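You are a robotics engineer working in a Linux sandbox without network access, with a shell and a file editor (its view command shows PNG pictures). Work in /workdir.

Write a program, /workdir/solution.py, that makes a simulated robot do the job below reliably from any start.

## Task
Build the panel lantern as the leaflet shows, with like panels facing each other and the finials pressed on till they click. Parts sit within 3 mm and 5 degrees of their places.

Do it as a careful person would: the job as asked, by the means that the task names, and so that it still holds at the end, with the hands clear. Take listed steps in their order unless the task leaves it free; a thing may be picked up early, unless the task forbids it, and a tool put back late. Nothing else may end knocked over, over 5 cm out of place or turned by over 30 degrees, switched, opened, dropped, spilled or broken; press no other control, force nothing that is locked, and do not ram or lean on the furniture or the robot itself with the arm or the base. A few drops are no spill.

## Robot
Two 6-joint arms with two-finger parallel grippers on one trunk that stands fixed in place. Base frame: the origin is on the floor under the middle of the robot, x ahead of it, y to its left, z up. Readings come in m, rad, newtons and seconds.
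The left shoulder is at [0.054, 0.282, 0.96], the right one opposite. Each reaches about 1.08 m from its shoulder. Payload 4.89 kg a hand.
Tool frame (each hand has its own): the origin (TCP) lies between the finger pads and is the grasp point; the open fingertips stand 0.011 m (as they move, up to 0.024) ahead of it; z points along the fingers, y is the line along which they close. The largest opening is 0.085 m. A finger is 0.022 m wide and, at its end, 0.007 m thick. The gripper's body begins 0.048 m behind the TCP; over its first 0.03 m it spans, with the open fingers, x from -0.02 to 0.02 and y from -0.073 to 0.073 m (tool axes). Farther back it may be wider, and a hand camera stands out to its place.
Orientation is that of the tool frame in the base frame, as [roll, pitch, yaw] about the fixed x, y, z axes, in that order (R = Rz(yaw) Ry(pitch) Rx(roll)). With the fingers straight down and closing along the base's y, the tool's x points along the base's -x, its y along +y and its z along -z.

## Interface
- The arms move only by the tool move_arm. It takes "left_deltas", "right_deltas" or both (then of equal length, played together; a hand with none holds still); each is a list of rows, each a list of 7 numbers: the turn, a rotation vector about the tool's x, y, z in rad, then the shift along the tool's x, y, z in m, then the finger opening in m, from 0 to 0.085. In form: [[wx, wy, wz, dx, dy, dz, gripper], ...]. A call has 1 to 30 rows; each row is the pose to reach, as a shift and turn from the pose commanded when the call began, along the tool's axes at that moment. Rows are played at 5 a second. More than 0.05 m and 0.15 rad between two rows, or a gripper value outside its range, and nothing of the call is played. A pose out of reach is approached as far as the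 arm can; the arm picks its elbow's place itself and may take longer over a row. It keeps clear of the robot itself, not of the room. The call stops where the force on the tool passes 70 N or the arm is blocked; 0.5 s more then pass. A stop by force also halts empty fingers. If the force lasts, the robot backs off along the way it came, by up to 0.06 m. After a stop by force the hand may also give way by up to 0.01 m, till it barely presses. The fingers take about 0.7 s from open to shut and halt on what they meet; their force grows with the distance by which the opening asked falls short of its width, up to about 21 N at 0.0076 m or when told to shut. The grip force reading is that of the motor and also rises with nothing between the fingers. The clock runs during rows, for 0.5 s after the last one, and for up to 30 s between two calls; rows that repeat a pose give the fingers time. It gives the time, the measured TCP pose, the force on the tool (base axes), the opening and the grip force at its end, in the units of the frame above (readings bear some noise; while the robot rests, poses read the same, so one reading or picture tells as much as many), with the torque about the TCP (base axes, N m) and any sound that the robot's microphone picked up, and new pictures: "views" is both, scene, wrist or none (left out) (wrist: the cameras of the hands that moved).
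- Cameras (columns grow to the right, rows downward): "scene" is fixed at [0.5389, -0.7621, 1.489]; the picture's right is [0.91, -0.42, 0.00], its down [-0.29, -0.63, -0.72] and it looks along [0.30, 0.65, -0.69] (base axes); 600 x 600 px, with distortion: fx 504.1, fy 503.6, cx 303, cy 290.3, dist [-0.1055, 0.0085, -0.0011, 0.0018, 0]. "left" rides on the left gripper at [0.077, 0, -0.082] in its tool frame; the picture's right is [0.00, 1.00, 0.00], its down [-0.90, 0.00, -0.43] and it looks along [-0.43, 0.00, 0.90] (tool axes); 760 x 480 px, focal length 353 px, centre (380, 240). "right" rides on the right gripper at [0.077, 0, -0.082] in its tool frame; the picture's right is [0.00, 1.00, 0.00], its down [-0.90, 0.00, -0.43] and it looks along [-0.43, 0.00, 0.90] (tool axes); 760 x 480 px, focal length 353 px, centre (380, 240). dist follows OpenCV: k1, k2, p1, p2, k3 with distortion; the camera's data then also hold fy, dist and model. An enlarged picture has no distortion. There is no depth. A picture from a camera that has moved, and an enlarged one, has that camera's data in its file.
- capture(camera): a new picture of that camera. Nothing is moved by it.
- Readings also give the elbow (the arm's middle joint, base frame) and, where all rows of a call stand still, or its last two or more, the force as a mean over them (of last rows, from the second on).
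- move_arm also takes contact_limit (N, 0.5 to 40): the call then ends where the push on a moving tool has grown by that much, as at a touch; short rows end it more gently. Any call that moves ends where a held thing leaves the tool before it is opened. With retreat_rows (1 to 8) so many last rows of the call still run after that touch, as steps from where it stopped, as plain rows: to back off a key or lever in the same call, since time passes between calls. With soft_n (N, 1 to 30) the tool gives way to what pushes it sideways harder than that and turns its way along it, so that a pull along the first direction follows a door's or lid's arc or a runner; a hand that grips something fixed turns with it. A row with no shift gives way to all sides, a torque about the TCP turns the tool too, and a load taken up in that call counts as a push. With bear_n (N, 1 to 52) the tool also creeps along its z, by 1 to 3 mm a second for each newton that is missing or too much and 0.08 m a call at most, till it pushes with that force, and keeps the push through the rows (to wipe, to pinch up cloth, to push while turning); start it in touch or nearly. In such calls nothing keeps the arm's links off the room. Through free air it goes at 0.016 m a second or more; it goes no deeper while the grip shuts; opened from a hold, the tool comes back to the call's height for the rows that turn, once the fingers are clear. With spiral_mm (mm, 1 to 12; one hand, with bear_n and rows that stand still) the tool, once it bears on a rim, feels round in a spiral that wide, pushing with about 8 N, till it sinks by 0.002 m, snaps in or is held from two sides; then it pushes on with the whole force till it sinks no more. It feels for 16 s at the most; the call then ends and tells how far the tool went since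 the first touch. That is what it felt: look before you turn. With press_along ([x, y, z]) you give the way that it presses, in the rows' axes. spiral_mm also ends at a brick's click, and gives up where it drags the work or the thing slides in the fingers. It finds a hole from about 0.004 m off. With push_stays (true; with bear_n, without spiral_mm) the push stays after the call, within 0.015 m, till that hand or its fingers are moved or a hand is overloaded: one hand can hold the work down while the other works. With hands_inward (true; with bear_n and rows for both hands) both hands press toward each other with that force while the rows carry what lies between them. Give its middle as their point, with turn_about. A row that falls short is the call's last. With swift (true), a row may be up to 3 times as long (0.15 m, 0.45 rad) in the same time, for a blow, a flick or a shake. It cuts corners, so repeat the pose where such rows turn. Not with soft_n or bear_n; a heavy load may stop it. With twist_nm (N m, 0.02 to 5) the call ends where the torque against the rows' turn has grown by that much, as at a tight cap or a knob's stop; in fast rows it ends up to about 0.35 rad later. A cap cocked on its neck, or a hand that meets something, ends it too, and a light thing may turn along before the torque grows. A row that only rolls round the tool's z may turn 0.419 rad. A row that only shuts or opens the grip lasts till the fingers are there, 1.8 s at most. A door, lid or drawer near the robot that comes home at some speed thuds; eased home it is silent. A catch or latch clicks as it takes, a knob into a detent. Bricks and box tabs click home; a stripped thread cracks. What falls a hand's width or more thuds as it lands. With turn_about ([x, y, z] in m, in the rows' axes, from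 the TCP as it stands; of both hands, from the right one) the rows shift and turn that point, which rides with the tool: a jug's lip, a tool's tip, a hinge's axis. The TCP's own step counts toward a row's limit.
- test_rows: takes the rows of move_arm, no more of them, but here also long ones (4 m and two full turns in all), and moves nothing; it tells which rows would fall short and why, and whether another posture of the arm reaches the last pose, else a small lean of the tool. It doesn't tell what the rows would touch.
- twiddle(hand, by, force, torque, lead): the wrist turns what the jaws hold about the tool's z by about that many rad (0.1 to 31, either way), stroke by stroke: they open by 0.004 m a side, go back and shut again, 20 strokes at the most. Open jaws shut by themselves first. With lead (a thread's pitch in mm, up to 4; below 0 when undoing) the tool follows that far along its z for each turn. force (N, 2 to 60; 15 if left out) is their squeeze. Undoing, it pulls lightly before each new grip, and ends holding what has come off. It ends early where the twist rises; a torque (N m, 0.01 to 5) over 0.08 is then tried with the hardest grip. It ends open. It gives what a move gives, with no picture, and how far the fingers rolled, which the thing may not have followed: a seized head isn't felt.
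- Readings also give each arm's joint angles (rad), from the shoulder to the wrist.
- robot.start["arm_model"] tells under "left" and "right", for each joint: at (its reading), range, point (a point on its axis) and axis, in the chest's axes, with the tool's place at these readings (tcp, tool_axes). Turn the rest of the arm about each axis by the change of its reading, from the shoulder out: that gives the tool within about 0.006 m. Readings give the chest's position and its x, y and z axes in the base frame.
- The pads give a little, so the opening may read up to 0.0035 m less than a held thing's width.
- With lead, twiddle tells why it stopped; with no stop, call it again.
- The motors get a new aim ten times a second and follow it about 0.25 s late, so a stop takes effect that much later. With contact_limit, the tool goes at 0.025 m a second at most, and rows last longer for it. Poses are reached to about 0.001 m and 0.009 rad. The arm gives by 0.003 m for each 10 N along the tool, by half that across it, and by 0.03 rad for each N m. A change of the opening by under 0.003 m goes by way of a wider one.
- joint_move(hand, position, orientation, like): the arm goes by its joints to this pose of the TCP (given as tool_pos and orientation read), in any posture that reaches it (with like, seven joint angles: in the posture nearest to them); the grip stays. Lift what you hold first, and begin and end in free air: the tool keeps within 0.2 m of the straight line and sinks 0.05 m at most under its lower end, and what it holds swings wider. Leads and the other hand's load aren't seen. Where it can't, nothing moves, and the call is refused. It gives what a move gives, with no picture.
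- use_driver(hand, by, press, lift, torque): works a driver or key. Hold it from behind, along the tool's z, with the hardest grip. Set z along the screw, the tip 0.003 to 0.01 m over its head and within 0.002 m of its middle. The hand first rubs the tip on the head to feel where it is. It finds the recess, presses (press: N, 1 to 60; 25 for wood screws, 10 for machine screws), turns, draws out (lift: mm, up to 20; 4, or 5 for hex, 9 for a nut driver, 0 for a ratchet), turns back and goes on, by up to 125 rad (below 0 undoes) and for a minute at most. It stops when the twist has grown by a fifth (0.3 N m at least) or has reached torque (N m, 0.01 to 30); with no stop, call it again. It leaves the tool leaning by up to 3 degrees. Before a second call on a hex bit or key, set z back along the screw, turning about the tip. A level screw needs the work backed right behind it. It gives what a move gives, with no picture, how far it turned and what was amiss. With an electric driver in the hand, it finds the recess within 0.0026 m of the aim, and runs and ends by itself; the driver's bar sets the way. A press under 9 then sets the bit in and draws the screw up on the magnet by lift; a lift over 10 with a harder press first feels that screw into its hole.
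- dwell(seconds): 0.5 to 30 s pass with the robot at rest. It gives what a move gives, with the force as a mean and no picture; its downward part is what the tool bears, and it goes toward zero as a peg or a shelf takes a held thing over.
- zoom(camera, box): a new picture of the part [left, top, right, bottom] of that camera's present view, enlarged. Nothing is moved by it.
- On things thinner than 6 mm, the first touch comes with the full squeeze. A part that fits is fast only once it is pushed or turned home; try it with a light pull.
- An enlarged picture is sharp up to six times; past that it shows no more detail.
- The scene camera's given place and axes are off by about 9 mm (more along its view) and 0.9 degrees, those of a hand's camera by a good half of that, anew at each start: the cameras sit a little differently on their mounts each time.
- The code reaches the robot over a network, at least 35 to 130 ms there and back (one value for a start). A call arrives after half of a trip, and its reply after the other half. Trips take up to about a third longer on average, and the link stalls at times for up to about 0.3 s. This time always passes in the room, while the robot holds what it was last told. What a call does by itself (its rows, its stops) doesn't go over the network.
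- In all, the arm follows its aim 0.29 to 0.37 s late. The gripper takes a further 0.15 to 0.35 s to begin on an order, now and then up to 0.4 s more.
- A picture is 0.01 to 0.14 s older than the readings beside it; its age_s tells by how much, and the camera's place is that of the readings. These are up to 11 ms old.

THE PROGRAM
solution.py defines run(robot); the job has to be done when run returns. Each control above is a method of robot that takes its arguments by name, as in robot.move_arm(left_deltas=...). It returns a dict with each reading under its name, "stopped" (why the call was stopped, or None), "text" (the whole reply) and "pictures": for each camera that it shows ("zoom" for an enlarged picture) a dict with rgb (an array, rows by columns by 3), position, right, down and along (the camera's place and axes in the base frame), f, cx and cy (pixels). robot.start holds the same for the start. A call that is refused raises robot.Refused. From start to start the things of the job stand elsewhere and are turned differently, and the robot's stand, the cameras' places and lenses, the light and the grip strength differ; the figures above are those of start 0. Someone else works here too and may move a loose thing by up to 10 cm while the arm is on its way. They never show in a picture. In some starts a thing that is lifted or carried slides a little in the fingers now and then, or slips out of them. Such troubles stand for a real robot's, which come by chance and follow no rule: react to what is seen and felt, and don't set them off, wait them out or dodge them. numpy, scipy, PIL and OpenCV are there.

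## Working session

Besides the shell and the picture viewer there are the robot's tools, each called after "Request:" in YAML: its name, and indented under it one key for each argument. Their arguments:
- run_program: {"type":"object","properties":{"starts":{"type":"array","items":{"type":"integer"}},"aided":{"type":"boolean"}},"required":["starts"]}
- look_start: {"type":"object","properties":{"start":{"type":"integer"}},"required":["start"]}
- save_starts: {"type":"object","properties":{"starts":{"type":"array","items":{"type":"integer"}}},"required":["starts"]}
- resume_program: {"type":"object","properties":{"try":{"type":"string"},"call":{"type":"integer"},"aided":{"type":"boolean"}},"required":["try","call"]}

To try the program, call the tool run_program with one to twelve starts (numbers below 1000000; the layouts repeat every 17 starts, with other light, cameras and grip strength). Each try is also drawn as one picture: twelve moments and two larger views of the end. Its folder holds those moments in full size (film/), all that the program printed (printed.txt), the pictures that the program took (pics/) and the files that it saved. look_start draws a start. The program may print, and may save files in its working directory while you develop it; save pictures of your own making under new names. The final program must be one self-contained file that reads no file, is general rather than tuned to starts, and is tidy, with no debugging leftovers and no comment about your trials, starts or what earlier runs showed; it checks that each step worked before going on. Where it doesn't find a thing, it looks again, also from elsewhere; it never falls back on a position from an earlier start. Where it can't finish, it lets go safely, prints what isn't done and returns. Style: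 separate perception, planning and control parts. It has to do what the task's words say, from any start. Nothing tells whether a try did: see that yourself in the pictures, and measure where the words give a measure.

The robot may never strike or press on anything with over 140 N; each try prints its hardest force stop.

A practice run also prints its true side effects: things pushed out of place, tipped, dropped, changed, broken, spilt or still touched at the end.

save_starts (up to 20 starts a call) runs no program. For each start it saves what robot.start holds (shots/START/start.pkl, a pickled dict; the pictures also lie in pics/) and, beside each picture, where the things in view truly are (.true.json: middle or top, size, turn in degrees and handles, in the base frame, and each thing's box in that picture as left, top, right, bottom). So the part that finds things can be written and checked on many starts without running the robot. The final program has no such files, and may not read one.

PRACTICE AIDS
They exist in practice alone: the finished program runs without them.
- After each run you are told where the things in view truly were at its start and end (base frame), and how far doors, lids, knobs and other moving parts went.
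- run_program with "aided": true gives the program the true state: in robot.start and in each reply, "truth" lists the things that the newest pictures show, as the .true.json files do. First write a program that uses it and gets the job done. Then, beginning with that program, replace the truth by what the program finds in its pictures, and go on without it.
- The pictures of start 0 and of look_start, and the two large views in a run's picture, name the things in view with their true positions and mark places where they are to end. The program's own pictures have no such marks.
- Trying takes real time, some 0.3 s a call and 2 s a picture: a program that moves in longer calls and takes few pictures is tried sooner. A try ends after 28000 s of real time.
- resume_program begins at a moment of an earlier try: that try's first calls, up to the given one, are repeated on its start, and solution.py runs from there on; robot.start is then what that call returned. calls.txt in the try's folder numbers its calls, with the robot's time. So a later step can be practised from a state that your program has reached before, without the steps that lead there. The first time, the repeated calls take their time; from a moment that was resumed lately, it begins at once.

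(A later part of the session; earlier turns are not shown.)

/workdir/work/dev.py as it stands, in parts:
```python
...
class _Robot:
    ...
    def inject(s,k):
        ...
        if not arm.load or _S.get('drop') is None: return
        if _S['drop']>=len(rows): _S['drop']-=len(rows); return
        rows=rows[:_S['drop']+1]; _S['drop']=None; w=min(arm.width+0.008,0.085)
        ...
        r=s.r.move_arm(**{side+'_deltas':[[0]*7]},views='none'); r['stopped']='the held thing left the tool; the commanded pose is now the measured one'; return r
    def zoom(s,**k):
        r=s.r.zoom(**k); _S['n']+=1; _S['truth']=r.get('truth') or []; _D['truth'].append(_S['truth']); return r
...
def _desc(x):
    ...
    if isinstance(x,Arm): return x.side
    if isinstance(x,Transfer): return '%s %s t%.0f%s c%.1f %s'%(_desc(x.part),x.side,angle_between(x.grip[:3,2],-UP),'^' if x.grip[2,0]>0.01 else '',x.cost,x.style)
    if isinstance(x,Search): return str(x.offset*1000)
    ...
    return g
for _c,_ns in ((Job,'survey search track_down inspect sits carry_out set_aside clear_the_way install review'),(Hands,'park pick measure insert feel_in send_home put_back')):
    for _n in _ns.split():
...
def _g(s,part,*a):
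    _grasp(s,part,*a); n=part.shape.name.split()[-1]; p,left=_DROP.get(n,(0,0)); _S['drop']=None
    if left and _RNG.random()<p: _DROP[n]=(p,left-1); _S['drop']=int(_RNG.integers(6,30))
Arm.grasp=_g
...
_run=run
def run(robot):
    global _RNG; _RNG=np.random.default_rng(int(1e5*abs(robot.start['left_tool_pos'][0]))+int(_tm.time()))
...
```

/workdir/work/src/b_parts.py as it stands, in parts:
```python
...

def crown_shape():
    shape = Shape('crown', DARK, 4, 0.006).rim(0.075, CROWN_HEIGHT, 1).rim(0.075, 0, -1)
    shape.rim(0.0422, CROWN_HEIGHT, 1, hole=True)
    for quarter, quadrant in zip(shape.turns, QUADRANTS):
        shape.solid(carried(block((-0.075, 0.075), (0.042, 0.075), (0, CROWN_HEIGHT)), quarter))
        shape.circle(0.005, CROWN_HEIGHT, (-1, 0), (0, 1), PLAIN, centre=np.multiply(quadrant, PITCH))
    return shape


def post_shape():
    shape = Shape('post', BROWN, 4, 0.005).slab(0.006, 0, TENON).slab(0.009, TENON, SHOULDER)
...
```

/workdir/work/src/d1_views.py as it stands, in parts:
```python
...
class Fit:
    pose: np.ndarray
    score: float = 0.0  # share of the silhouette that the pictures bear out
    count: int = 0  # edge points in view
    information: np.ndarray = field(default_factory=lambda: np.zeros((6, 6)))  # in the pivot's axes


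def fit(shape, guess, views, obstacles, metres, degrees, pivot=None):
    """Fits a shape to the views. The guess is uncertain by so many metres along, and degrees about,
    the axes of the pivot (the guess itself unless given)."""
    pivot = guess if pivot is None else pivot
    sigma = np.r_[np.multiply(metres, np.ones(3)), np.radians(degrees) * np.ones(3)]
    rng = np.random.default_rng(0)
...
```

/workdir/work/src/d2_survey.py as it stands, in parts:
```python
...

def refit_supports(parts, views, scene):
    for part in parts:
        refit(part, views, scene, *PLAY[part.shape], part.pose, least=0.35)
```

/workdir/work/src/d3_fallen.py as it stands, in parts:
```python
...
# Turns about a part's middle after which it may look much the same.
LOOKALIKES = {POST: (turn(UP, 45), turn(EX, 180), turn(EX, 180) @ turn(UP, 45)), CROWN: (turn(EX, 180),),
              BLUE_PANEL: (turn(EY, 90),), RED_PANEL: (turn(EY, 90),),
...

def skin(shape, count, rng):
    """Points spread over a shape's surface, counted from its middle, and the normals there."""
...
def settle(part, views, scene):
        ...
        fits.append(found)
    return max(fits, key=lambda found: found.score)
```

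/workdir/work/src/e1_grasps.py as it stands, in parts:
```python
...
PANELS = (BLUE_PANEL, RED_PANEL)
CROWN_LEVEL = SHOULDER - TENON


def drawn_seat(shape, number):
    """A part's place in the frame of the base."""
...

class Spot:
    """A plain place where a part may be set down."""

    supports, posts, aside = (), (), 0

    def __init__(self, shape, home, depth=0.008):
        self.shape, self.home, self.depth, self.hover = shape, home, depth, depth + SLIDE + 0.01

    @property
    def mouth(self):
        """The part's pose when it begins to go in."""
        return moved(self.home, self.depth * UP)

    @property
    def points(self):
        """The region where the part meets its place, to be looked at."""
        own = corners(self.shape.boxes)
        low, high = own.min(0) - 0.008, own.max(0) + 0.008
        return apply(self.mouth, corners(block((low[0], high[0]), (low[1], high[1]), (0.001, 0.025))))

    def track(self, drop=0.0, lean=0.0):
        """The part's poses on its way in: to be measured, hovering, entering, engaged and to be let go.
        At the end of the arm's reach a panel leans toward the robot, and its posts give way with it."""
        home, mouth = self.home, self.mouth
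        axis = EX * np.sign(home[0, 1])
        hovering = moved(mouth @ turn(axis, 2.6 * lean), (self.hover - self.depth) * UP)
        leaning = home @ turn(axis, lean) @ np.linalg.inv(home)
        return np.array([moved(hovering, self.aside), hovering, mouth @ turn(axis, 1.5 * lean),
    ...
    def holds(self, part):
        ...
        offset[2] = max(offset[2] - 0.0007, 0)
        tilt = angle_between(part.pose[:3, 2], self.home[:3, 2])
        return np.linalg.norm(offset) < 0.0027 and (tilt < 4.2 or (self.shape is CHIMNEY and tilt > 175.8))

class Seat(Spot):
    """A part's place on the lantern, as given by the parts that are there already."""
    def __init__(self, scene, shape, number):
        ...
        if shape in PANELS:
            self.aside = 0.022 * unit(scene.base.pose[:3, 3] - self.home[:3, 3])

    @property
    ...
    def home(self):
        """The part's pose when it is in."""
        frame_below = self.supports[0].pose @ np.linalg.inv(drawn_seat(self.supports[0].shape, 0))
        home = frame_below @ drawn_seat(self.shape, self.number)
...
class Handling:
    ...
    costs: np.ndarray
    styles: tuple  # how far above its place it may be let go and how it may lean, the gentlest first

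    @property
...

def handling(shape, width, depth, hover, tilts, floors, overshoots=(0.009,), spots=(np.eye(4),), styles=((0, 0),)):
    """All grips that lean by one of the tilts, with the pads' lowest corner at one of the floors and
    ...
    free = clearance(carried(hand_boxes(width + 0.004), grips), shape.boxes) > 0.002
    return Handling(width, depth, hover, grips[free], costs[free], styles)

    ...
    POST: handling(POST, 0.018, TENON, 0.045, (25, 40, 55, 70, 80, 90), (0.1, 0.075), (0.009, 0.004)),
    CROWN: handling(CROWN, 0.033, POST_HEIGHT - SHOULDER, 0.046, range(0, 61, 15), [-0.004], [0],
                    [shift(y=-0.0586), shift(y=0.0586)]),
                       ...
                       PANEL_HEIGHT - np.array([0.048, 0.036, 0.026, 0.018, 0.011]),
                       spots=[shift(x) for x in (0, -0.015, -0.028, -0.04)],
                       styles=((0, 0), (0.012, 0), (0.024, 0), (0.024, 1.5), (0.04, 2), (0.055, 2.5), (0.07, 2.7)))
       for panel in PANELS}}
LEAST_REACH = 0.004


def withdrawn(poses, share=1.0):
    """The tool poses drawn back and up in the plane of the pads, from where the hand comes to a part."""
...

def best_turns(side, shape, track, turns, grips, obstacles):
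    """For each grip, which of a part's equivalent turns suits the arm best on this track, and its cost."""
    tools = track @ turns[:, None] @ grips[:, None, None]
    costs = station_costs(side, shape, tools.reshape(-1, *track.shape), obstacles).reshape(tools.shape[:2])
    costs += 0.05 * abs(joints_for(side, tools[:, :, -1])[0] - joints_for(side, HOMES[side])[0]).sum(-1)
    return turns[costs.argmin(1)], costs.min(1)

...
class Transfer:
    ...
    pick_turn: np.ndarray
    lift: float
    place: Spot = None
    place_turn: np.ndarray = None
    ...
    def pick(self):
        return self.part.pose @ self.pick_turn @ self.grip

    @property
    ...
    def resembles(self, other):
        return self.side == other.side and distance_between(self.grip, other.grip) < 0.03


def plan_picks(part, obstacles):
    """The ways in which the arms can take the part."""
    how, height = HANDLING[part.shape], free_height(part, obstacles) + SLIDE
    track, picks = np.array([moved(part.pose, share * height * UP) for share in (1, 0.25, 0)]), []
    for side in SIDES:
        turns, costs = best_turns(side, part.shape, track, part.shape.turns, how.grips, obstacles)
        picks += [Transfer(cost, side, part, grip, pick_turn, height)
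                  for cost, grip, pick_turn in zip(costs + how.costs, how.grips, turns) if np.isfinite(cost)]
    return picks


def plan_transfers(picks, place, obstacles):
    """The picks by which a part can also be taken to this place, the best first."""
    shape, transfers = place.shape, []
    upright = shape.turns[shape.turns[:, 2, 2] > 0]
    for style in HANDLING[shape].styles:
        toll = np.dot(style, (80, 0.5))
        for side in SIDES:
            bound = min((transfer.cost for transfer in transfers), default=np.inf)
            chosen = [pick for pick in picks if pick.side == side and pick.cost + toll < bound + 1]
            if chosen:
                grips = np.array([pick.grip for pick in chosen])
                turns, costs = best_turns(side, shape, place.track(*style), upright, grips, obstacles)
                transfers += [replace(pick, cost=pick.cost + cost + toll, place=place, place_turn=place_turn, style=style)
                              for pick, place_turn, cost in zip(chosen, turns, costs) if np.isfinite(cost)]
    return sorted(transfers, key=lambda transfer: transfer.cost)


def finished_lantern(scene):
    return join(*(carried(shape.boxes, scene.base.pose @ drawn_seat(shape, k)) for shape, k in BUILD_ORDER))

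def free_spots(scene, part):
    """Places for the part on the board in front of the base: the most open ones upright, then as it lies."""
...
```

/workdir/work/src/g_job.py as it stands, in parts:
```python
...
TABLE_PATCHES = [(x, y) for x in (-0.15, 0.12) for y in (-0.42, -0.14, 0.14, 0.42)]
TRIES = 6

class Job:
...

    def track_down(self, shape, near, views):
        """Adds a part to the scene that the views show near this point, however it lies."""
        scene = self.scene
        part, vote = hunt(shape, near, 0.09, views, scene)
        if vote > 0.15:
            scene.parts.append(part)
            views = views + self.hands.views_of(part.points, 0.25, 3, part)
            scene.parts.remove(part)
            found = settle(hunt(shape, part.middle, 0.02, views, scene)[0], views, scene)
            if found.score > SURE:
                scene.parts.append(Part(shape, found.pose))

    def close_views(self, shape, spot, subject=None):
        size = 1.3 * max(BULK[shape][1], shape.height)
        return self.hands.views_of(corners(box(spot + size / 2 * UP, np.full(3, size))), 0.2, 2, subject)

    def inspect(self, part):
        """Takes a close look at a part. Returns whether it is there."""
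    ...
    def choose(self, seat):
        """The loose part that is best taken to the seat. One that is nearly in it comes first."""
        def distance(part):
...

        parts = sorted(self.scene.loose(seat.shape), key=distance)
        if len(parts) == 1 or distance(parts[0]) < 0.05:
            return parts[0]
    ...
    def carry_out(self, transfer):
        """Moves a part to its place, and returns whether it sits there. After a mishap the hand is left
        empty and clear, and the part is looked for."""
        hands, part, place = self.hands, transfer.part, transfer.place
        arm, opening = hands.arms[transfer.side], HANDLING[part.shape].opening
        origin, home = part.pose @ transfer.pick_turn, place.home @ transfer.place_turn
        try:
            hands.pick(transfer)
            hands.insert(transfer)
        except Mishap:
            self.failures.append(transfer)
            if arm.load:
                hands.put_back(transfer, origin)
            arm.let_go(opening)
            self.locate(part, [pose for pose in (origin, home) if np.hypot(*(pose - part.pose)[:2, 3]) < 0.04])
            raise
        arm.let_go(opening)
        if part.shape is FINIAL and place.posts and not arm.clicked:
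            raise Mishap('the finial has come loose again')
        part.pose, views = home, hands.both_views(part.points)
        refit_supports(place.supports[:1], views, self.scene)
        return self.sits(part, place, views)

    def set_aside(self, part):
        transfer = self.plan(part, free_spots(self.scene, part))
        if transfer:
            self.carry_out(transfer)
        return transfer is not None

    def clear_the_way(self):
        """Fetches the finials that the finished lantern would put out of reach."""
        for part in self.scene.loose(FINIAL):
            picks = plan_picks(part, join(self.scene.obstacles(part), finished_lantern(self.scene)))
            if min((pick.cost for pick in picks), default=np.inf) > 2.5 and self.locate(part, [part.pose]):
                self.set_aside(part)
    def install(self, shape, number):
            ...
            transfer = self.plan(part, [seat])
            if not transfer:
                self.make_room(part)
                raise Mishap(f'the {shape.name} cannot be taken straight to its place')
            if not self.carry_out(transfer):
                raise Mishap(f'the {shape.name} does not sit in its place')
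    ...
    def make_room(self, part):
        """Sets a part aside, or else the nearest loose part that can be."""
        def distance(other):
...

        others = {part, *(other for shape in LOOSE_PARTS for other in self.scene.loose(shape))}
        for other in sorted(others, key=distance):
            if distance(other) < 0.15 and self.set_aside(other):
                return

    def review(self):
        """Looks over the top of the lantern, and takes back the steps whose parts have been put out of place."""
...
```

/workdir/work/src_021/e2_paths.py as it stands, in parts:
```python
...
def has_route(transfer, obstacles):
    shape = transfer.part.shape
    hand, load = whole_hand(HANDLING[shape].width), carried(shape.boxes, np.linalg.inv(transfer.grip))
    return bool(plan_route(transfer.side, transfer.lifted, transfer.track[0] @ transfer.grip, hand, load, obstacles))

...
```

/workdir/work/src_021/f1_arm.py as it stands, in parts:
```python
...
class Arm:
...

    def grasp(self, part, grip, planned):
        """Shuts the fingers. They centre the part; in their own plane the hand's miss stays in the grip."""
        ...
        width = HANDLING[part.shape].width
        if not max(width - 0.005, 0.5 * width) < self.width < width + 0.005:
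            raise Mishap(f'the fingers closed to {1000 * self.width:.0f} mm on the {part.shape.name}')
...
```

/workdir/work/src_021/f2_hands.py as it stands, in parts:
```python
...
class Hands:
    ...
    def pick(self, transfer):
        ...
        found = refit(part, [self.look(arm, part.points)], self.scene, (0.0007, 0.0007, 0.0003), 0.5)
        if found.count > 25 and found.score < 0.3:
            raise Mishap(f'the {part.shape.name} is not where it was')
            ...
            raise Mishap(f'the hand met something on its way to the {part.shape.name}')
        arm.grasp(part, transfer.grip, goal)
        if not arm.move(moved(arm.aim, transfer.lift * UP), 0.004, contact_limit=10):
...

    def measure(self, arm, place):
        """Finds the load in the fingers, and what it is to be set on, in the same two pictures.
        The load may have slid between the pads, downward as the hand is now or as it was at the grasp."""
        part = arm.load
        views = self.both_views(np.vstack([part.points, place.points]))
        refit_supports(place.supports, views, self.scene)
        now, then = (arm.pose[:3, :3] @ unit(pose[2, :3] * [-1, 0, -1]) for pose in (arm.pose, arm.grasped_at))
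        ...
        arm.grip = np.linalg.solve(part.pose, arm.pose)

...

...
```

```bash
cd /workdir/work; python3 - <<'E'
from ed import *
# ---- shapes, scene
cut('b_parts.py',"def crown_shape","def post_shape",'''def crown_shape():
    shape = Shape('crown', DARK, 4, 0.006)
    for height, facing in ((0, -1), (CROWN_HEIGHT, 1)):
        shape.rim(0.075, height, facing).rim(0.0422, height, facing, hole=True)
        for quadrant in QUADRANTS:
            shape.circle(0.005, height, (-1, 0), (0, facing), PLAIN, centre=np.multiply(quadrant, PITCH))
    return shape.solid(*carried(block((-0.075, 0.075), (0.042, 0.075), (0, CROWN_HEIGHT)), shape.turns)).reversible()


''')
sub('c2_scene.py',"    pose: np.ndarray\n","    pose: np.ndarray\n    astray: bool = False  # whether it has fallen, and lies by chance\n")
cut('d3_fallen.py',"LOOKALIKES =","def skin",'''LOOKALIKES = {POST: (turn(UP, 45), turn(EX, 180), turn(EX, 180) @ turn(UP, 45)), CROWN: (),
              BLUE_PANEL: (turn(EY, 90),), RED_PANEL: (turn(EY, 90),),
              **{shape: (turn(EX, 90), turn(EY, 90), turn(EX, 180)) for shape in BULK}}


''')
sub('d3_fallen.py',"""    return max(fits, key=lambda found: found.score)
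""","""    best = max(fits, key=lambda found: found.score)
    return replace(best, pose=max(best.pose @ shape.turns, key=lambda pose: pose[2, 2]))
""")
sub('d2_survey.py',"""def refit_supports(parts, views, scene):
    for part in parts:
        refit(part, views, scene, *PLAY[part.shape], part.pose, least=0.35)
""",'''def refit_supports(parts, views, scene):
    return [refit(part, views, scene, *PLAY[part.shape], part.pose, least=0.35) for part in parts]
''')
sub('d1_views.py',"""  # in the pivot's axes

""","""  # in the pivot's axes

    @property
    def refuted(self):
        \"\"\"Whether enough of the part would be in view to tell that it is not there.\"\"\"
        return self.count > 25 and self.score < 0.3

""")
# ---- spots
cut('e1_grasps.py',"class Spot:","    def track(",'''class Spot:
    """A plain place where a part may be set down. Its pose is given in the frame of its support, if any."""

    posts, aside, styles = (), 0, ((0, 0),)

    def __init__(self, shape, pose, depth=0.008, supports=()):
        self.shape, self.pose, self.supports = shape, pose, supports
        self.depth, self.hover = depth, depth + SLIDE + 0.01

    @property
    def home(self):
        """The part's pose when it is in."""
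        return self.supports[0].pose @ self.pose if self.supports else self.pose

    @property
    def mouth(self):
        """The part's pose when it begins to go in."""
        return moved(self.home, self.depth * UP)

    @property
    def points(self):
        """The region where the part meets its place, to be looked at."""
        own = Part(self.shape, self.mouth).points
        low, high = own.min(0), own.max(0)
        return corners(block(*zip(low - (0.008, 0.008, 0), (*high[:2] + 0.008, low[2] + 0.025))))

''')
cut('e1_grasps.py',"        tilt = angle_between(part.pose","class Seat","""        tilt = angle_between((part.pose @ self.shape.turns)[:, :3, 2], self.home[:3, 2]).min()
        return np.linalg.norm(offset) < 0.0027 and tilt < 4.2


""")
sub('e1_grasps.py',"""            self.aside = 0.022 * unit(scene.base.pose[:3, 3] - self.home[:3, 3])
""","""            self.aside, self.styles = 0.022 * unit(scene.base.pose[:3, 3] - self.home[:3, 3]), PANEL_STYLES
""")
sub('e1_grasps.py','''        """The part's pose when it is in."""
        frame_below''',"        frame_below")
sub('e1_grasps.py',"CROWN_LEVEL = SHOULDER - TENON\n","""CROWN_LEVEL = SHOULDER - TENON
# How far above its place a panel may be let go and by how much it may lean, the gentlest way first.
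PANEL_STYLES = ((0, 0), (0.012, 0), (0.024, 0), (0.024, 1.5), (0.04, 2), (0.055, 2.5), (0.07, 2.7))
""")
sub('e1_grasps.py',"    styles: tuple  # how far above its place it may be let go and how it may lean, the gentlest first\n","")
sub('e1_grasps.py',", spots=(np.eye(4),), styles=((0, 0),)):",", spots=(np.eye(4),)):")
sub('e1_grasps.py',"grips[free], costs[free], styles)","grips[free], costs[free])")
sub('e1_grasps.py',"range(0, 61, 15), [-0.004], [0],","range(0, 61, 15), (-0.004, 0.002), [0],")
cut('e1_grasps.py',"                       spots=[shift(x) for x in (0, -0.015","LEAST_REACH = ","""                       spots=[shift(x) for x in (0, -0.015, -0.028, -0.04)]) for panel in PANELS}}
""")
sub('e1_grasps.py',"def withdrawn(poses",'''def scoops():
    """Shallow grips on the edges of a panel that lies low, each with its cost and the pitch by which
    the hand keeps off the floor as one finger goes under the edge. The panel swings into line as it rises."""
    how, half = HANDLING[RED_PANEL], PANEL_WIDTH / 2
    edges = [*(shift(x, 0, PANEL_HEIGHT) for x in (0, -0.03)),
             *(shift(-half, 0, z) @ turn(EY, -90) for z in (0.06, 0.095)),
             shift(0.005 - half, 0, PANEL_HEIGHT - 0.005) @ turn(EY, -45)]
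    for edge, roll, depth, pitch in itertools.product(edges, (0, 180), (0.016, 0.011, 0.007), (0, 15, 27, 36, 45, 54)):
        to_edge = shift(z=fingertips(how.width) - depth)
        grip = edge @ FINGERS_DOWN @ turn(UP, roll) @ np.linalg.inv(to_edge)
        for sign in (-1, 1):
            pitched = to_edge @ turn(EX, sign * pitch) @ shift(y=sign * 0.007) @ np.linalg.inv(to_edge)
            if clearance(carried(whole_hand(how.opening), (grip @ pitched)[None]), RED_PANEL.boxes) > 0.001:
                yield grip, pitched, 3 - 100 * depth + (pitch / 45) ** 2


SCOOPS = [np.array(column) for column in zip(*scoops())]
SCOOP_LIFT = 0.085  # by which a scooped panel hangs lower


def withdrawn(poses''')
sub('e1_grasps.py',"""    return turns[costs.argmin(1)], costs.min(1)""","""    costs += 0.5 * (turns[:, 2, 2] < 0)
    return turns[costs.argmin(1)], costs.min(1)""")
sub('e1_grasps.py',"""    lift: float
""","""    pitch: np.ndarray  # of the tool as it takes the part
    lift: float
""")
sub('e1_grasps.py',"self.part.pose @ self.pick_turn @ self.grip\n","self.part.pose @ self.pick_turn @ self.grip @ self.pitch\n")
sub('e1_grasps.py',"distance_between(self.grip, other.grip) < 0.03","distance_between(self.grip @ self.pitch, other.grip @ other.pitch) < 0.03")
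cut('e1_grasps.py',"def plan_picks","def finished_lantern",'''def plan_picks(part, obstacles):
    """The ways in which the arms can take the part."""
    how, height, picks = HANDLING[part.shape], free_height(part, obstacles) + SLIDE, []
    kinds = [(how.grips, np.tile(np.eye(4), (len(how.grips), 1, 1)), how.costs, height)]
    if part.shape in PANELS and part.astray:
        kinds.append((*SCOOPS, height + SCOOP_LIFT))
    for (grips, pitches, grip_costs, lift), side in itertools.product(kinds, SIDES):
        track = np.array([moved(part.pose, share * lift * UP) for share in (1, 0.25, 0)])
        turns, costs = best_turns(side, part.shape, track, grips @ pitches, obstacles)
        picks += [Transfer(cost, side, part, grip, pick_turn, pitch, lift)
                  for cost, grip, pick_turn, pitch in zip(costs + grip_costs, grips, turns, pitches) if cost < np.inf]
    return picks


def plan_transfers(picks, place, obstacles):
    """The picks by which a part can also be taken to this place, the best first."""
    transfers = []
    for style, side in itertools.product(place.styles, SIDES):
        toll, bound = np.dot(style, (80, 0.5)), min((transfer.cost for transfer in transfers), default=np.inf)
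        chosen = [pick for pick in picks if pick.side == side and pick.cost + toll < bound + 1]
        if chosen:
            grips = np.array([pick.grip for pick in chosen])
            turns, costs = best_turns(side, place.shape, place.track(*style), grips, obstacles)
            transfers += [replace(pick, cost=pick.cost + cost + toll, place=place, place_turn=place_turn, style=style)
                          for pick, place_turn, cost in zip(chosen, turns, costs) if cost < np.inf]
    return sorted(transfers, key=lambda transfer: transfer.cost)


''')
sub('e1_grasps.py',"def best_turns(side, shape, track, turns, grips, obstacles):","def best_turns(side, shape, track, grips, obstacles):")
sub('e1_grasps.py',"    tools = track @ turns[:, None] @ grips[:, None, None]\n","    turns = shape.turns\n    tools = track @ turns[:, None] @ grips[:, None, None]\n")
cut('e1_grasps.py',"def free_spots",None,'''def holder_spots(scene, part):
    """The empty places in the holders that take such a part. A panel may also stand on its side."""
    shape, spots = part.shape, []
    if shape in PANELS:
        sideways = shift(z=PANEL_WIDTH / 2) @ turn(EY, 90) @ shift(z=-PANEL_HEIGHT / 2)
        spots = [Spot(shape, way, SLOT_DEPTH, [slot]) for way in (np.eye(4), sideways) for slot in scene.loose(SLOT)]
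    elif shape is POST:
        spots = [Spot(shape, scene.site @ rest, TENON) for rest in POST_RESTS]
    elif shape is CROWN:
        spots = [Spot(shape, scene.site @ CROWN_REST)]
    return [spot for spot in spots
            if clearance(carried(shape.boxes, spot.track()[:2]), scene.things(part)).min() > 0.005]


def floor_spots(scene, part):
    """Places for the part on the board in front of the base: the most open ones upright, then as it lies."""
    floor = scene.floor(*np.reshape(np.meshgrid((-0.165, -0.135), np.arange(-0.33, 0.09, 0.03)), (2, -1)))
    floor = floor[np.linalg.norm(floor - part.middle, axis=1) > 0.05]
    for axes in (scene.site[:3, :3], part.pose[:3, :3]):
        there = Part(part.shape, frame(axes=axes))
        foot = (*there.middle[:2], corners(there.boxes)[:, 2].min())
        poses = moved(np.tile(there.pose, (len(floor), 1, 1)), floor - foot)
        room = clearance(carried(part.shape.boxes, poses), scene.things(part), 0.04)
        best = np.argsort(0.1 * abs(floor[:, 1]) - room)[:3]
        yield from (Spot(part.shape, poses[k]) for k in best if room[k] > 0.012)


def free_spots(scene, part):
    return list(floor_spots(scene, part) if part.shape in BULK else holder_spots(scene, part))


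''')
sub('e2_paths.py',"np.linalg.inv(transfer.grip))\n    return bool(plan_route(transfer.side, transfer.lifted, transfer.track[0] @ transfer.grip, hand, load, obstacles))","np.linalg.inv(transfer.grip))\n    return bool(plan_route(transfer.side, transfer.lifted, transfer.track[0] @ transfer.grip, hand, load, obstacles))")
# ---- control
sub('f1_arm.py',"def grasp(self, part, grip, planned):","def grasp(self, part, grip, planned, spare):")
sub('f1_arm.py',"< self.width < width + 0.005:","< self.width < width + spare:")
sub('f2_hands.py',"if found.count > 25 and found.score < 0.3:","if found.refuted:")
sub('f2_hands.py',"arm.grasp(part, transfer.grip, goal)","arm.grasp(part, transfer.grip, goal, 0.005 + 0.02 * abs(transfer.pitch[1, 2]))")
cut('f2_hands.py',"    def measure(","        now, then =",'''    def measure(self, arm, place):
        """Finds the load in the fingers, and what it is to be set on, in the same two pictures. Returns the
        fits of the latter. The load may have slid downward, as the hand is now or as it was at the grasp."""
        part = arm.load
        views = self.both_views(np.vstack([part.points, place.points]))
        supports = refit_supports(place.supports, views, self.scene)
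''')
sub('f2_hands.py',"""        refit(part, views, self.scene, (0.0013, 0.0005, 0.0013), (0.7, 1.5, 1), arm.pose, 0.35, slides)
        arm.grip = np.linalg.solve(part.pose, arm.pose)
""","""        if refit(part, views, self.scene, (0.0013, 0.0005, 0.0013), (0.7, 1.5, 1), arm.pose, 0.35, slides).score < 0.45:
            refit(part, views, self.scene, (0.003, 0.001, 0.003), (1.5, 5, 1.5), arm.pose, 0.45, slides)
        arm.grip = np.linalg.solve(part.pose, arm.pose)
        return supports
""")
sub('f2_hands.py',"""            self.measure(arm, place)
            if joints_for""","""            supports = self.measure(arm, place)
            if part.shape is not FINIAL and any(found.refuted for found in supports[1:]):
                raise Mishap('a post is not where it was')
            if joints_for""")
cut('f2_hands.py',"    def put_back(",None,'''    def put_down(self, transfer, places):
        """Sets the load down in the first of the places that the present grip allows, and returns that.
        Failing this, it lowers the load until it rests on something."""
        arm, part = self.arms[transfer.side], transfer.part
        obstacles, held = self.scene.obstacles(part), [replace(transfer, grip=arm.grip)]
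        options = (option for place in places for option in plan_transfers(held, place, obstacles))
        for option in itertools.islice(options, 2):
            with contextlib.suppress(Mishap):
                if arm.load:
                    self.insert(option)
                    return option.place
        if arm.load:
            arm.lower(ENTRY_FORCE, (moved(part.pose, -0.25 * UP), 0.004))
        return None


''')
# ---- job
sub('g_job.py',"TRIES = 6","TRIES = 8")
cut('g_job.py',"    def track_down(","    def close_views",'''    def track_down(self, shape, near, views):
        """Adds a part to the scene that the views show near this point, however it lies."""
        scene = self.scene
        part, vote = hunt(shape, near, 0.09, views, scene)
        for _ in range(2):
            if vote < 0.2:
                return
            scene.parts.append(part)
            views = views[-3:] + self.hands.views_of(part.points, 0.26, 3, part)
            scene.parts.remove(part)
            part, vote = hunt(shape, part.middle, 0.03, views, scene)
            found = settle(part, views, scene)
            if found.score > SURE:
                scene.parts.append(Part(shape, found.pose, astray=True))
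                return

''')
sub('g_job.py','''        """The loose part that is best taken to the seat. One that is nearly in it comes first."""''','''        """The loose part that is best taken to the seat. One that is nearly in it or astray comes first."""''')
sub('g_job.py',"""key=distance)
        if len(parts) == 1 or distance(parts[0]) < 0.05:""","""key=lambda part: distance(part) - part.astray)
        if len(parts) == 1 or parts[0].astray or distance(parts[0]) < 0.05:""")
cut('g_job.py',"        origin, home = part.pose","    def set_aside",'''        origin, home = part.pose @ transfer.pick_turn, place.home @ transfer.place_turn
        try:
            hands.pick(transfer)
            hands.insert(transfer)
        except Mishap:
            self.failures.append(transfer)
            self.recover(transfer, origin, home)
            raise
        arm.let_go(opening)
        if part.shape is FINIAL and place.posts and not arm.clicked:
            raise Mishap('the finial has come loose again')
        part.pose, part.astray, views = home, False, hands.both_views(part.points)
        refit_supports(place.supports[:1], views, self.scene)
        return self.sits(part, place, views)

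    def recover(self, transfer, origin, home):
        """Leaves the hand empty and clear after a mishap, and finds out where the part is."""
        arm, part, place = self.hands.arms[transfer.side], transfer.part, None
        if arm.load:
            back = Spot(part.shape, origin, max(transfer.lift - SLIDE - 0.01, 0.008))
            spots = free_spots(self.scene, part)
            place = self.hands.put_down(transfer, [back, *spots] if part.shape in BULK else [*spots, back])
        arm.let_go(HANDLING[part.shape].opening)
        if place:
            part.astray = part.astray and place is back
        poses = (place.home,) if place else (origin, home)
        self.locate(part, [pose for pose in poses if np.hypot(*(Part(part.shape, pose).middle - part.middle)[:2]) < 0.04])

''')
sub('g_job.py','''        """Moves a part to its place, and returns whether it sits there. After a mishap the hand is left
        empty and clear, and the part is looked for."""''','''        """Moves a part to its place, and returns whether it sits there."""''')
sub('g_job.py',"""        others = {part, *(other for shape in LOOSE_PARTS for other in self.scene.loose(shape))}
        for other in sorted(others, key=distance):
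            if distance(other) < 0.15 and""","""        others = [other for shape in HANDLING for other in self.scene.loose(shape)
                  if other is part or other.astray or shape in BULK]
        for other in sorted(others, key=distance):
            if distance(other) < 0.15 and""")
cut('g_job.py',"    def review(self):","def run(robot)",'''    def review_frame(self):
        """Looks over the open lantern, and takes back the steps whose parts are found elsewhere."""
        scene = self.scene
        views = self.hands.views_of(apply(scene.base.pose, corners(box(0.07 * UP, np.full(3, 0.14)))), 0.28, 2)
        refit_supports([scene.base], views, scene)
        for step, part in list(scene.built.items()):
            if fit(part.shape, part.pose, views, scene.things(part), 0.001, 1.2).refuted:
                count = len(scene.loose(part.shape))
                del scene.built[step]
                if not self.locate(part, [part.pose]) and len(scene.loose(part.shape)) == count:
                    scene.parts.append(part)
                    scene.built[step] = part

    def review_top(self):
        """Looks over the top of the lantern, and takes back the steps whose parts have been put out of place."""
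        scene, crown = self.scene, self.scene.built[CROWN, 0]
        views = self.hands.views_of(np.vstack([crown.points, crown.points + 0.025 * UP]), 0.24, 2, crown)
        refit_supports([crown], views, scene)
        for step, part in list(scene.built.items()):
            if part.shape in (DIFFUSER, FINIAL):
                del scene.built[step]
                if self.sits(part, Seat(scene, *step), views):
                    scene.built[step] = part

    def assemble(self):
        """Takes the steps that are not done yet, in their order."""
        built, tries = self.scene.built, dict.fromkeys(BUILD_ORDER, 0)
        while step := next((step for step in BUILD_ORDER if step not in built), None):
            tries[step] += 1
            if tries[step] > TRIES:
                raise Mishap(f'the {step[0].name} could not be fitted')
            try:
                self.install(*step)
                self.failures = []
            except Mishap as mishap:
                print(f'Trying again: {mishap}.')
                if built and (CROWN, 0) not in built:
                    self.review_frame()

    def build(self):
        self.survey()
        with contextlib.suppress(Mishap):
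            self.clear_the_way()
        for _ in range(2):
            if len(self.scene.built) < len(BUILD_ORDER):
                self.assemble()
                self.review_top()


''')
s=open('/workdir/work/dev.py').read()
i=s.index("        if _S['drop']>=len(rows)"); j=s.index("    def zoom(s,**k)")
s=s[:i]+'''        if 'contact_limit' in k and _S['drop']>0.12 or len(rows)<6: return
        n=len(rows)-2 if 'contact_limit' in k else int(len(rows)*(0.1+0.8*_S['drop'])); _S['drop']=None; w=min(arm.width+0.008,0.085)
        _log('INJECTED drop of',arm.load.shape.name,'row',n,'of',len(rows))
        rows=[r[:6]+[w if i>=n-1 else r[6]] for i,r in enumerate(rows[:n+2])]
        s.r.move_arm(**{side+'_deltas':rows},views='none')
        r=s.r.move_arm(**{side+'_deltas':[[0]*6+[w]]*3},views='none'); r[side+'_gripper_width']=0.0002; r['stopped']='the held thing left the tool; the commanded pose is now the measured one'; return r
'''+s[j:]
s=s.replace("_S['drop']=int(_RNG.integers(6,30))","_S['drop']=_RNG.random()").replace("install review'","install review_frame review_top'").replace("put_back","put_down")
s=s.replace("return '%s %s t%.0f%s c%.1f %s'%(_desc(x.part),x.side,angle_between(x.grip[:3,2],-UP),'^' if x.grip[2,0]>0.01 else '',x.cost,x.style)","return '%s %s t%.0f%s c%.1f %s%s'%(_desc(x.part),x.side,angle_between(x.grip[:3,2],-UP),'^' if x.grip[2,0]>0.01 else '',x.cost,x.style,' SCOOP %.0f'%angle_between(x.pitch[:3,2],UP) if x.pitch[:3,3].any() else '')+(' to spot %s'%_rel(x.place.home[:3,3]).round() if type(x.place) is Spot else '')")
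open('/workdir/work/dev.py','w').write(s)
E
python3 build.py; cat > t_sc.py <<'E'
from t_r0 import *
import time,sys
def tryit(sc,part,seat):
    ob=sc.obstacles(part); t0=time.time(); P=plan_picks(part,ob)
    d=lambda t:'%s t%.0f p%.0f c%.1f %s tip%s'%(t.side,angle_between(t.grip[:3,2],-UP),angle_between(t.pitch[:3,2],UP),t.cost,t.style,((apply(t.pick,[0,0,0.024])-sc.site[:3,3])*1000).round())
    print(len(P),'picks %.1fs'%(time.time()-t0),[d(t) for t in sorted(P,key=lambda t:t.cost)[:2]])
    for pl in [seat]+free_spots(sc,part):
        T=plan_transfers(P,pl,ob); print('  ',type(pl).__name__,((pl.home[:3,3]-sc.site[:3,3])*1000).round(),len(T),[d(t)+str(has_route(t,ob)) for t in T[:1]])
if __name__=='__main__':
    print(len(SCOOPS[0]))
    r=Rec('024_start1'); sc=scene(r); part=[p for p in sc.parts if p.shape is RED_PANEL and p.middle[2]<0.78][0]; part.astray=True
    for k in range(4): sc.built[POST,k]=min(sc.loose(POST),key=lambda p:np.linalg.norm(p.pose[:3,3]-(sc.site@drawn_seat(POST,k))[:3,3]))
    tryit(sc,part,Seat(sc,RED_PANEL,3))
E
python3 t_sc.py; python3 t_plan.py 0
```

```text
252
4 picks 0.3s ['left t90 p54 c4.2 (0, 0) tip[-109.  244.   -5.]', 'left t90 p54 c4.3 (0, 0) tip[-109.  244.   -5.]']
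   Seat [ 1. 58. -0.] 2 ['left t90 p54 c11.6 (0.07, 2.7) tip[-109.  244.   -5.]True']
   Spot [-84. 190. -26.] 2 ['left t90 p54 c5.3 (0, 0) tip[-109.  244.   -5.]True']
   Spot [-19. 190. -26.] 2 ['left t90 p54 c5.7 (0, 0) tip[-109.  244.   -5.]True']
   Spot [ 46. 190. -26.] 0 []
   Spot [-85. 130.  26.] 4 ['left t90 p54 c4.4 (0, 0) tip[-109.  244.   -5.]True']
   Spot [-20. 130.  27.] 4 ['left t90 p54 c4.4 (0, 0) tip[-109.  244.   -5.]True']
   Spot [ 45. 130.  27.] 4 ['left t90 p54 c5.3 (0, 0) tip[-109.  244.   -5.]True']
0: ca0 l30 0.8|ch0 r45^ 0.6|po0 l55 1.1|po1 l40 0.5|po2 l25 0.4|po3 l25 0.4|bl0 l76^ 10.0 (0.055, 2.5)/9|bl1 l45 4.8/-6|re2 r30 1.5/-8|re3 l30 1.4/-8|cr0 r30 0.5|di0 r30 0.4|fi0 r45 1.1|fi1 r45^ 1.6|fi2 r22 0.7|fi3 r22 0.7|20s
```

```bash
cd /workdir/work; python3 - <<'E'
from ed import *
sub('g_job.py',"""            if not transfer:
                self.make_room(part)
                raise Mishap(f'the {shape.name} cannot be taken straight to its place')
""","""            if not transfer or (part.astray and transfer.style[0]):
                if self.make_room(part) or not transfer:
                    raise Mishap(f'the {shape.name} cannot be taken straight to its place')
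""")
sub('g_job.py','''        """Sets a part aside, or else the nearest loose part that can be."""''','''        """Sets a part aside, or else the nearest loose part that can be. Returns whether there was one."""''')
sub('g_job.py',"""        for other in sorted(others, key=distance):
            if distance(other) < 0.15 and self.set_aside(other):
                return
""","""        return any(distance(other) < 0.15 and self.set_aside(other) for other in sorted(others, key=distance))
""")
E
echo "_DROP.update(panel=(0.5,2),post=(0.4,1),crown=(0.7,1))" > x_inj.py; python3 build.py x dev.py x_inj.py
cat > ev.sh <<'E'
#!/bin/bash
# ev.sh run : the events of a run
grep -n "INJECTED\|hunt\|> search\|< inspect F\|! install\|! [a-z_]* [A-LN-Z]\|> put_down\|> carry_out.*\(SCOOP\|spot\)\|> review_frame\|< sits F\|Traceback\|> install" /workdir/runs/$1/log.txt | awk '/> install/{l=$0;next} {if(l)print l; l=""; print}' | tail -n +${2:-5} | sed "s/  */ /g; s/\[ /[/g; s/TRUE-fit/T/; s/Mishap//; s/\. / /g; s/\.\]/]/g" | cut -c1-${W:-135} | head -${3:-60}
E
chmod +x ev.sh
```

```text
(no output)
```

Request:
run_program:
  starts: [2]
  aided: true

```text
start 2: the simulator could not run this start; take another
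```

```bash
cd /workdir/work; ls ../runs | tail -3; ls ../runs/025* 2>/dev/null | head; tail -5 ../runs/025*/log.txt 2>/dev/null | cut -c1-200; free -m | head -2; df -h /workdir | tail -1
```

```text
023_start3
023_start5
024_start1
               total        used        free      shared  buff/cache   available
Mem:            3987         359        3524          13         331        3627
/dev/vda        252G  5.0G   77G   7% /
```

Request:
run_program:
  starts: [3]
  aided: true

```text
start 3: the program ran to its end; ended at 332 s after 130 calls; force stops 0; side effects: none; picture: runs/026_start3/film.png
truly, at the start (base frame, m): battery candle middle [0.648, 0.114, 0.761], turned 158.0 degrees; opal chimney middle [0.646, -0.18, 0.777], turned -52.0 degrees; grooved post middle [0.719, 0.35, 0.835], turned -90.0 degrees; grooved post middle [0.784, 0.35, 0.835], turned -90.0 degrees; grooved post middle [0.849, 0.35, 0.835], turned -90.0 degrees; grooved post middle [0.914, 0.35, 0.835], turned -90.0 degrees; fabric panel middle [0.85, 0.24, 0.811], turned -90.0 degrees; fabric panel middle [0.718, 0.24, 0.812], turned -90.0 degrees; fabric panel middle [0.915, 0.24, 0.811], turned -90.0 degrees; fabric panel middle [0.785, 0.24, 0.811], turned -90.0 degrees; crown frame middle [0.864, -0.15, 0.769], turned -90.0 degrees; opal diffuser middle [0.891, -0.32, 0.765], turned -38.0 degrees; finial middle [0.685, 0.046, 0.764], turned 169.0 degrees; finial middle [0.684, -0.006, 0.764], turned 146.0 degrees; finial middle [0.688, -0.288, 0.764], turned 56.0 degrees; finial middle [0.733, -0.262, 0.764], turned -112.0 degrees
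truly, at the end (base frame, m): battery candle middle [0.868, 0.05, 0.799], turned 158.0 degrees; opal chimney middle [0.868, 0.05, 0.815], turned -37.0 degrees; grooved post middle [0.86, 0.317, 0.761], turned -89.0 degrees; grooved post middle [0.784, 0.35, 0.835], turned -90.0 degrees; grooved post middle [0.849, 0.35, 0.835], turned -90.0 degrees; grooved post middle [0.915, 0.35, 0.835], turned -91.0 degrees; fabric panel middle [0.85, 0.24, 0.811], turned -90.0 degrees; fabric panel middle [0.718, 0.24, 0.812], turned -90.0 degrees; fabric panel middle [0.915, 0.24, 0.811], turned -90.0 degrees; fabric panel middle [0.782, 0.24, 0.811], turned -90.0 degrees; crown frame middle [0.864, -0.15, 0.769], turned -90.0 degrees; opal diffuser middle [0.891, -0.32, 0.765], turned -38.0 degrees; finial middle [0.685, 0.046, 0.764], turned 169.0 degrees; finial middle [0.684, -0.006, 0.764], turned 146.0 degrees; finial middle [0.688, -0.288, 0.764], turned 56.0 degrees; finial middle [0.733, -0.262, 0.764], turned -112.0 degrees
Trying again: the post slipped out of the fingers.
Trying again: the post cannot be taken straight to its place.
Trying again: the post cannot be taken straight to its place.
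Trying again: the post cannot be taken straight to its place.
Trying again: the post cannot be taken straight to its place.
Trying again: the post cannot be taken straight to its place.
Trying again: the post cannot be taken straight to its place.
Trying again: the post cannot be taken straight to its place.
Giving up: the post could not be fitted.
Not done: post, post, post, post, blue panel, blue panel, red panel, red panel, crown, diffuser, finial, finial, finial, finial.
t 332 s, cpu 91 s, 46 views, 129 calls, 411 MB
```

```bash
cd /workdir/work; ./ev.sh 026_start3 5 12; python3 t_hunt.py 026_start3 1+
```

```text
172: 191.3 > install post 0
187: 216.4 INJECTED drop of post row 9 of 22
192: 227.3 > search post 4
199: 237.2 hunt 0 post@[-22 268 -12] t86 [25, 26] vote 0.45 T [13.8 -0.5 -3.8] t90
206: 262.8 hunt 1 post@[-5 267 -15] t88 [25, 26, 27, 28, 29] vote 0.53 T [-3.6 0.6 -0.8] t90
216: 262.8 ! install ('the post slipped out of the fingers')
217: 262.8 > review_frame
226: 284.2 > install post 0
229: 284.2 ! install ('the post cannot be taken straight to its place')
230: 284.2 > review_frame
239: 290.1 > install post 0
242: 290.1 ! install ('the post cannot be taken straight to its place')
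026_start3 1 post 5 vote 0.53 [-4.  1. -1.] t88 | fit 0.76 [-0.2 -0.2  2.2] t90 true 90 12.9s 2.7s
```

View /workdir/work/m.png

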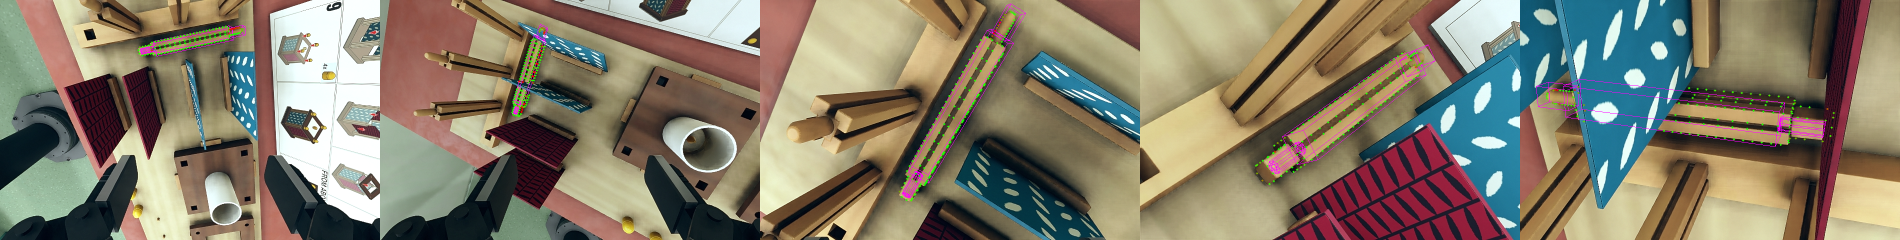

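```bash
cd /workdir/work; cat > t_edge.py <<'E'
from t_r0 import *
for r in runs('02[0146]_*'):
    out=[]
    for i in (0,1):
        v=r.view(i); xs=np.arange(-0.34,-0.2,0.001); ys=np.arange(-0.4,0.41,0.05)
        P=apply(r.site,np.stack([*np.meshgrid(xs,ys),np.full((len(ys),len(xs)),TABLE_LEVEL)],-1)); px,free=v.uncovered(P,join()); g,b,_=tints(v.colours(px))
        red=(g<-0.22)&free; e=[xs[np.argmax(row)] for row,f in zip(red,free) if f.all() and row.any() and not row[0]]
        out.append(np.round(np.array(e)*1000).astype(int)[::3].tolist())
    print(r.name,r.site[:3,3]*1000,out)
E
python3 t_edge.py
```

```text
020_start0 [918.7   0.1 776.4] [[-253, -253, -253, -254], [-254, -254, -254, -254]]
020_start12 [868.4  -0.4 776.4] [[], []]
020_start13 [869.  -50.2 776.4] [[], []]
020_start8 [868.1  99.9 776.8] [[], []]
021_start17 [918.9  -0.3 776.5] [[-254, -253, -253, -253], [-254, -254, -253, -253]]
021_start18 [869.1  -0.6 777.3] [[], []]
021_start21 [ 869.3 -100.6  776.4] [[], []]
021_start22 [869.   99.  776.3] [[], []]
021_start24 [868.7   0.6 775.9] [[], []]
021_start25 [869.1  99.4 776.2] [[], []]
021_start28 [918.9   0.5 776.8] [[-253, -253, -253, -254], [-254, -253, -254, -254]]
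021_start31 [869.3  49.4 776.5] [[], []]
021_start32 [869.   49.6 776.7] [[], []]
021_start33 [869.2  99.9 776.6] [[], []]
024_start1 [869.4   0.3 777.1] [[], []]
026_start3 [868.5  49.4 776.5] [[], []]
```

```bash
cd /workdir/work; sed -i 's/np.arange(-0.34,-0.2,0.001)/np.arange(-0.4,-0.2,0.001)/; s/e=\[xs.*$/e=[xs[len(row)-np.argmax(~row[::-1])-1] for row in ndimage.binary_closing(g<-0.22,np.ones((1,25)),border_value=1)[:,:-12] if row[-1]]/' t_edge.py; python3 t_edge.py | cut -c1-130; python3 - <<'E'
import sys; sys.path.insert(0,'/workdir/work')
from t_r0 import *
ims=[]
for n in ('021_start22','021_start17'):
    r=Rec(n); v=r.view(0); im=viz.image(v); viz.drawboxes(im,v,carried(block((-0.26,0.28),(-0.3,0.58),(TABLE_LEVEL,TABLE_LEVEL)),r.site)); ims.append(cv2.resize(im,None,fx=.6,fy=.6))
mont(ims,'/workdir/work/m.png',2)
E
```

```text
020_start0 [918.7   0.1 776.4] [[-253, -254, -254, -254, -254, -255], [-255, -255, -255, -255, -254, -253]]
020_start12 [868.4  -0.4 776.4] [[-253, -254, -254, -254, -254, -254], [-254, -254, -254, -235, -254, -253]]
020_start13 [869.  -50.2 776.4] [[-255, -254, -254, -254, -254, -254], [-254, -254, -254, -254, -256, -257]]
020_start8 [868.1  99.9 776.8] [[-254, -254, -254, -254, -254, -254], [-254, -254, -254, -255, -256, -258]]
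021_start17 [918.9  -0.3 776.5] [[-253, -254, -254, -254, -254, -254], [-255, -255, -254, -254, -255, -254]]
021_start18 [869.1  -0.6 777.3] [[-253, -254, -254, -254, -254, -254], [-254, -255, -255, -255, -254, -254]]
021_start21 [ 869.3 -100.6  776.4] [[-254, -254, -254, -254, -254, -254], [-254, -254, -254, -255, -255, -254]]
021_start22 [869.   99.  776.3] [[-253, -254, -254, -254, -254, -254], [-254, -254, -254, -254, -255, -255]]
021_start24 [868.7   0.6 775.9] [[-254, -254, -254, -254, -255, -255], [-254, -254, -254, -254, -254, -254]]
021_start25 [869.1  99.4 776.2] [[-254, -254, -254, -254, -254, -254], [-254, -254, -254, -255, -255, -255]]
021_start28 [918.9   0.5 776.8] [[-253, -254, -254, -254, -254, -255], [-255, -254, -255, -255, -254, -254]]
021_start31 [869.3  49.4 776.5] [[-255, -254, -254, -254, -254, -255], [-254, -254, -254, -255, -255, -255]]
021_start32 [869.   49.6 776.7] [[-257, -254, -254, -254, -254, -255], [-254, -254, -255, -255, -257, -258]]
021_start33 [869.2  99.9 776.6] [[-254, -254, -254, -254, -254, -254], [-254, -254, -254, -254, -254, -254]]
024_start1 [869.4   0.3 777.1] [[-255, -254, -254, -254, -254, -254], [-254, -254, -254, -254, -255, -257]]
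026_start3 [868.5  49.4 776.5] [[-254, -254, -255, -255], [-254, -254, -254]]
```

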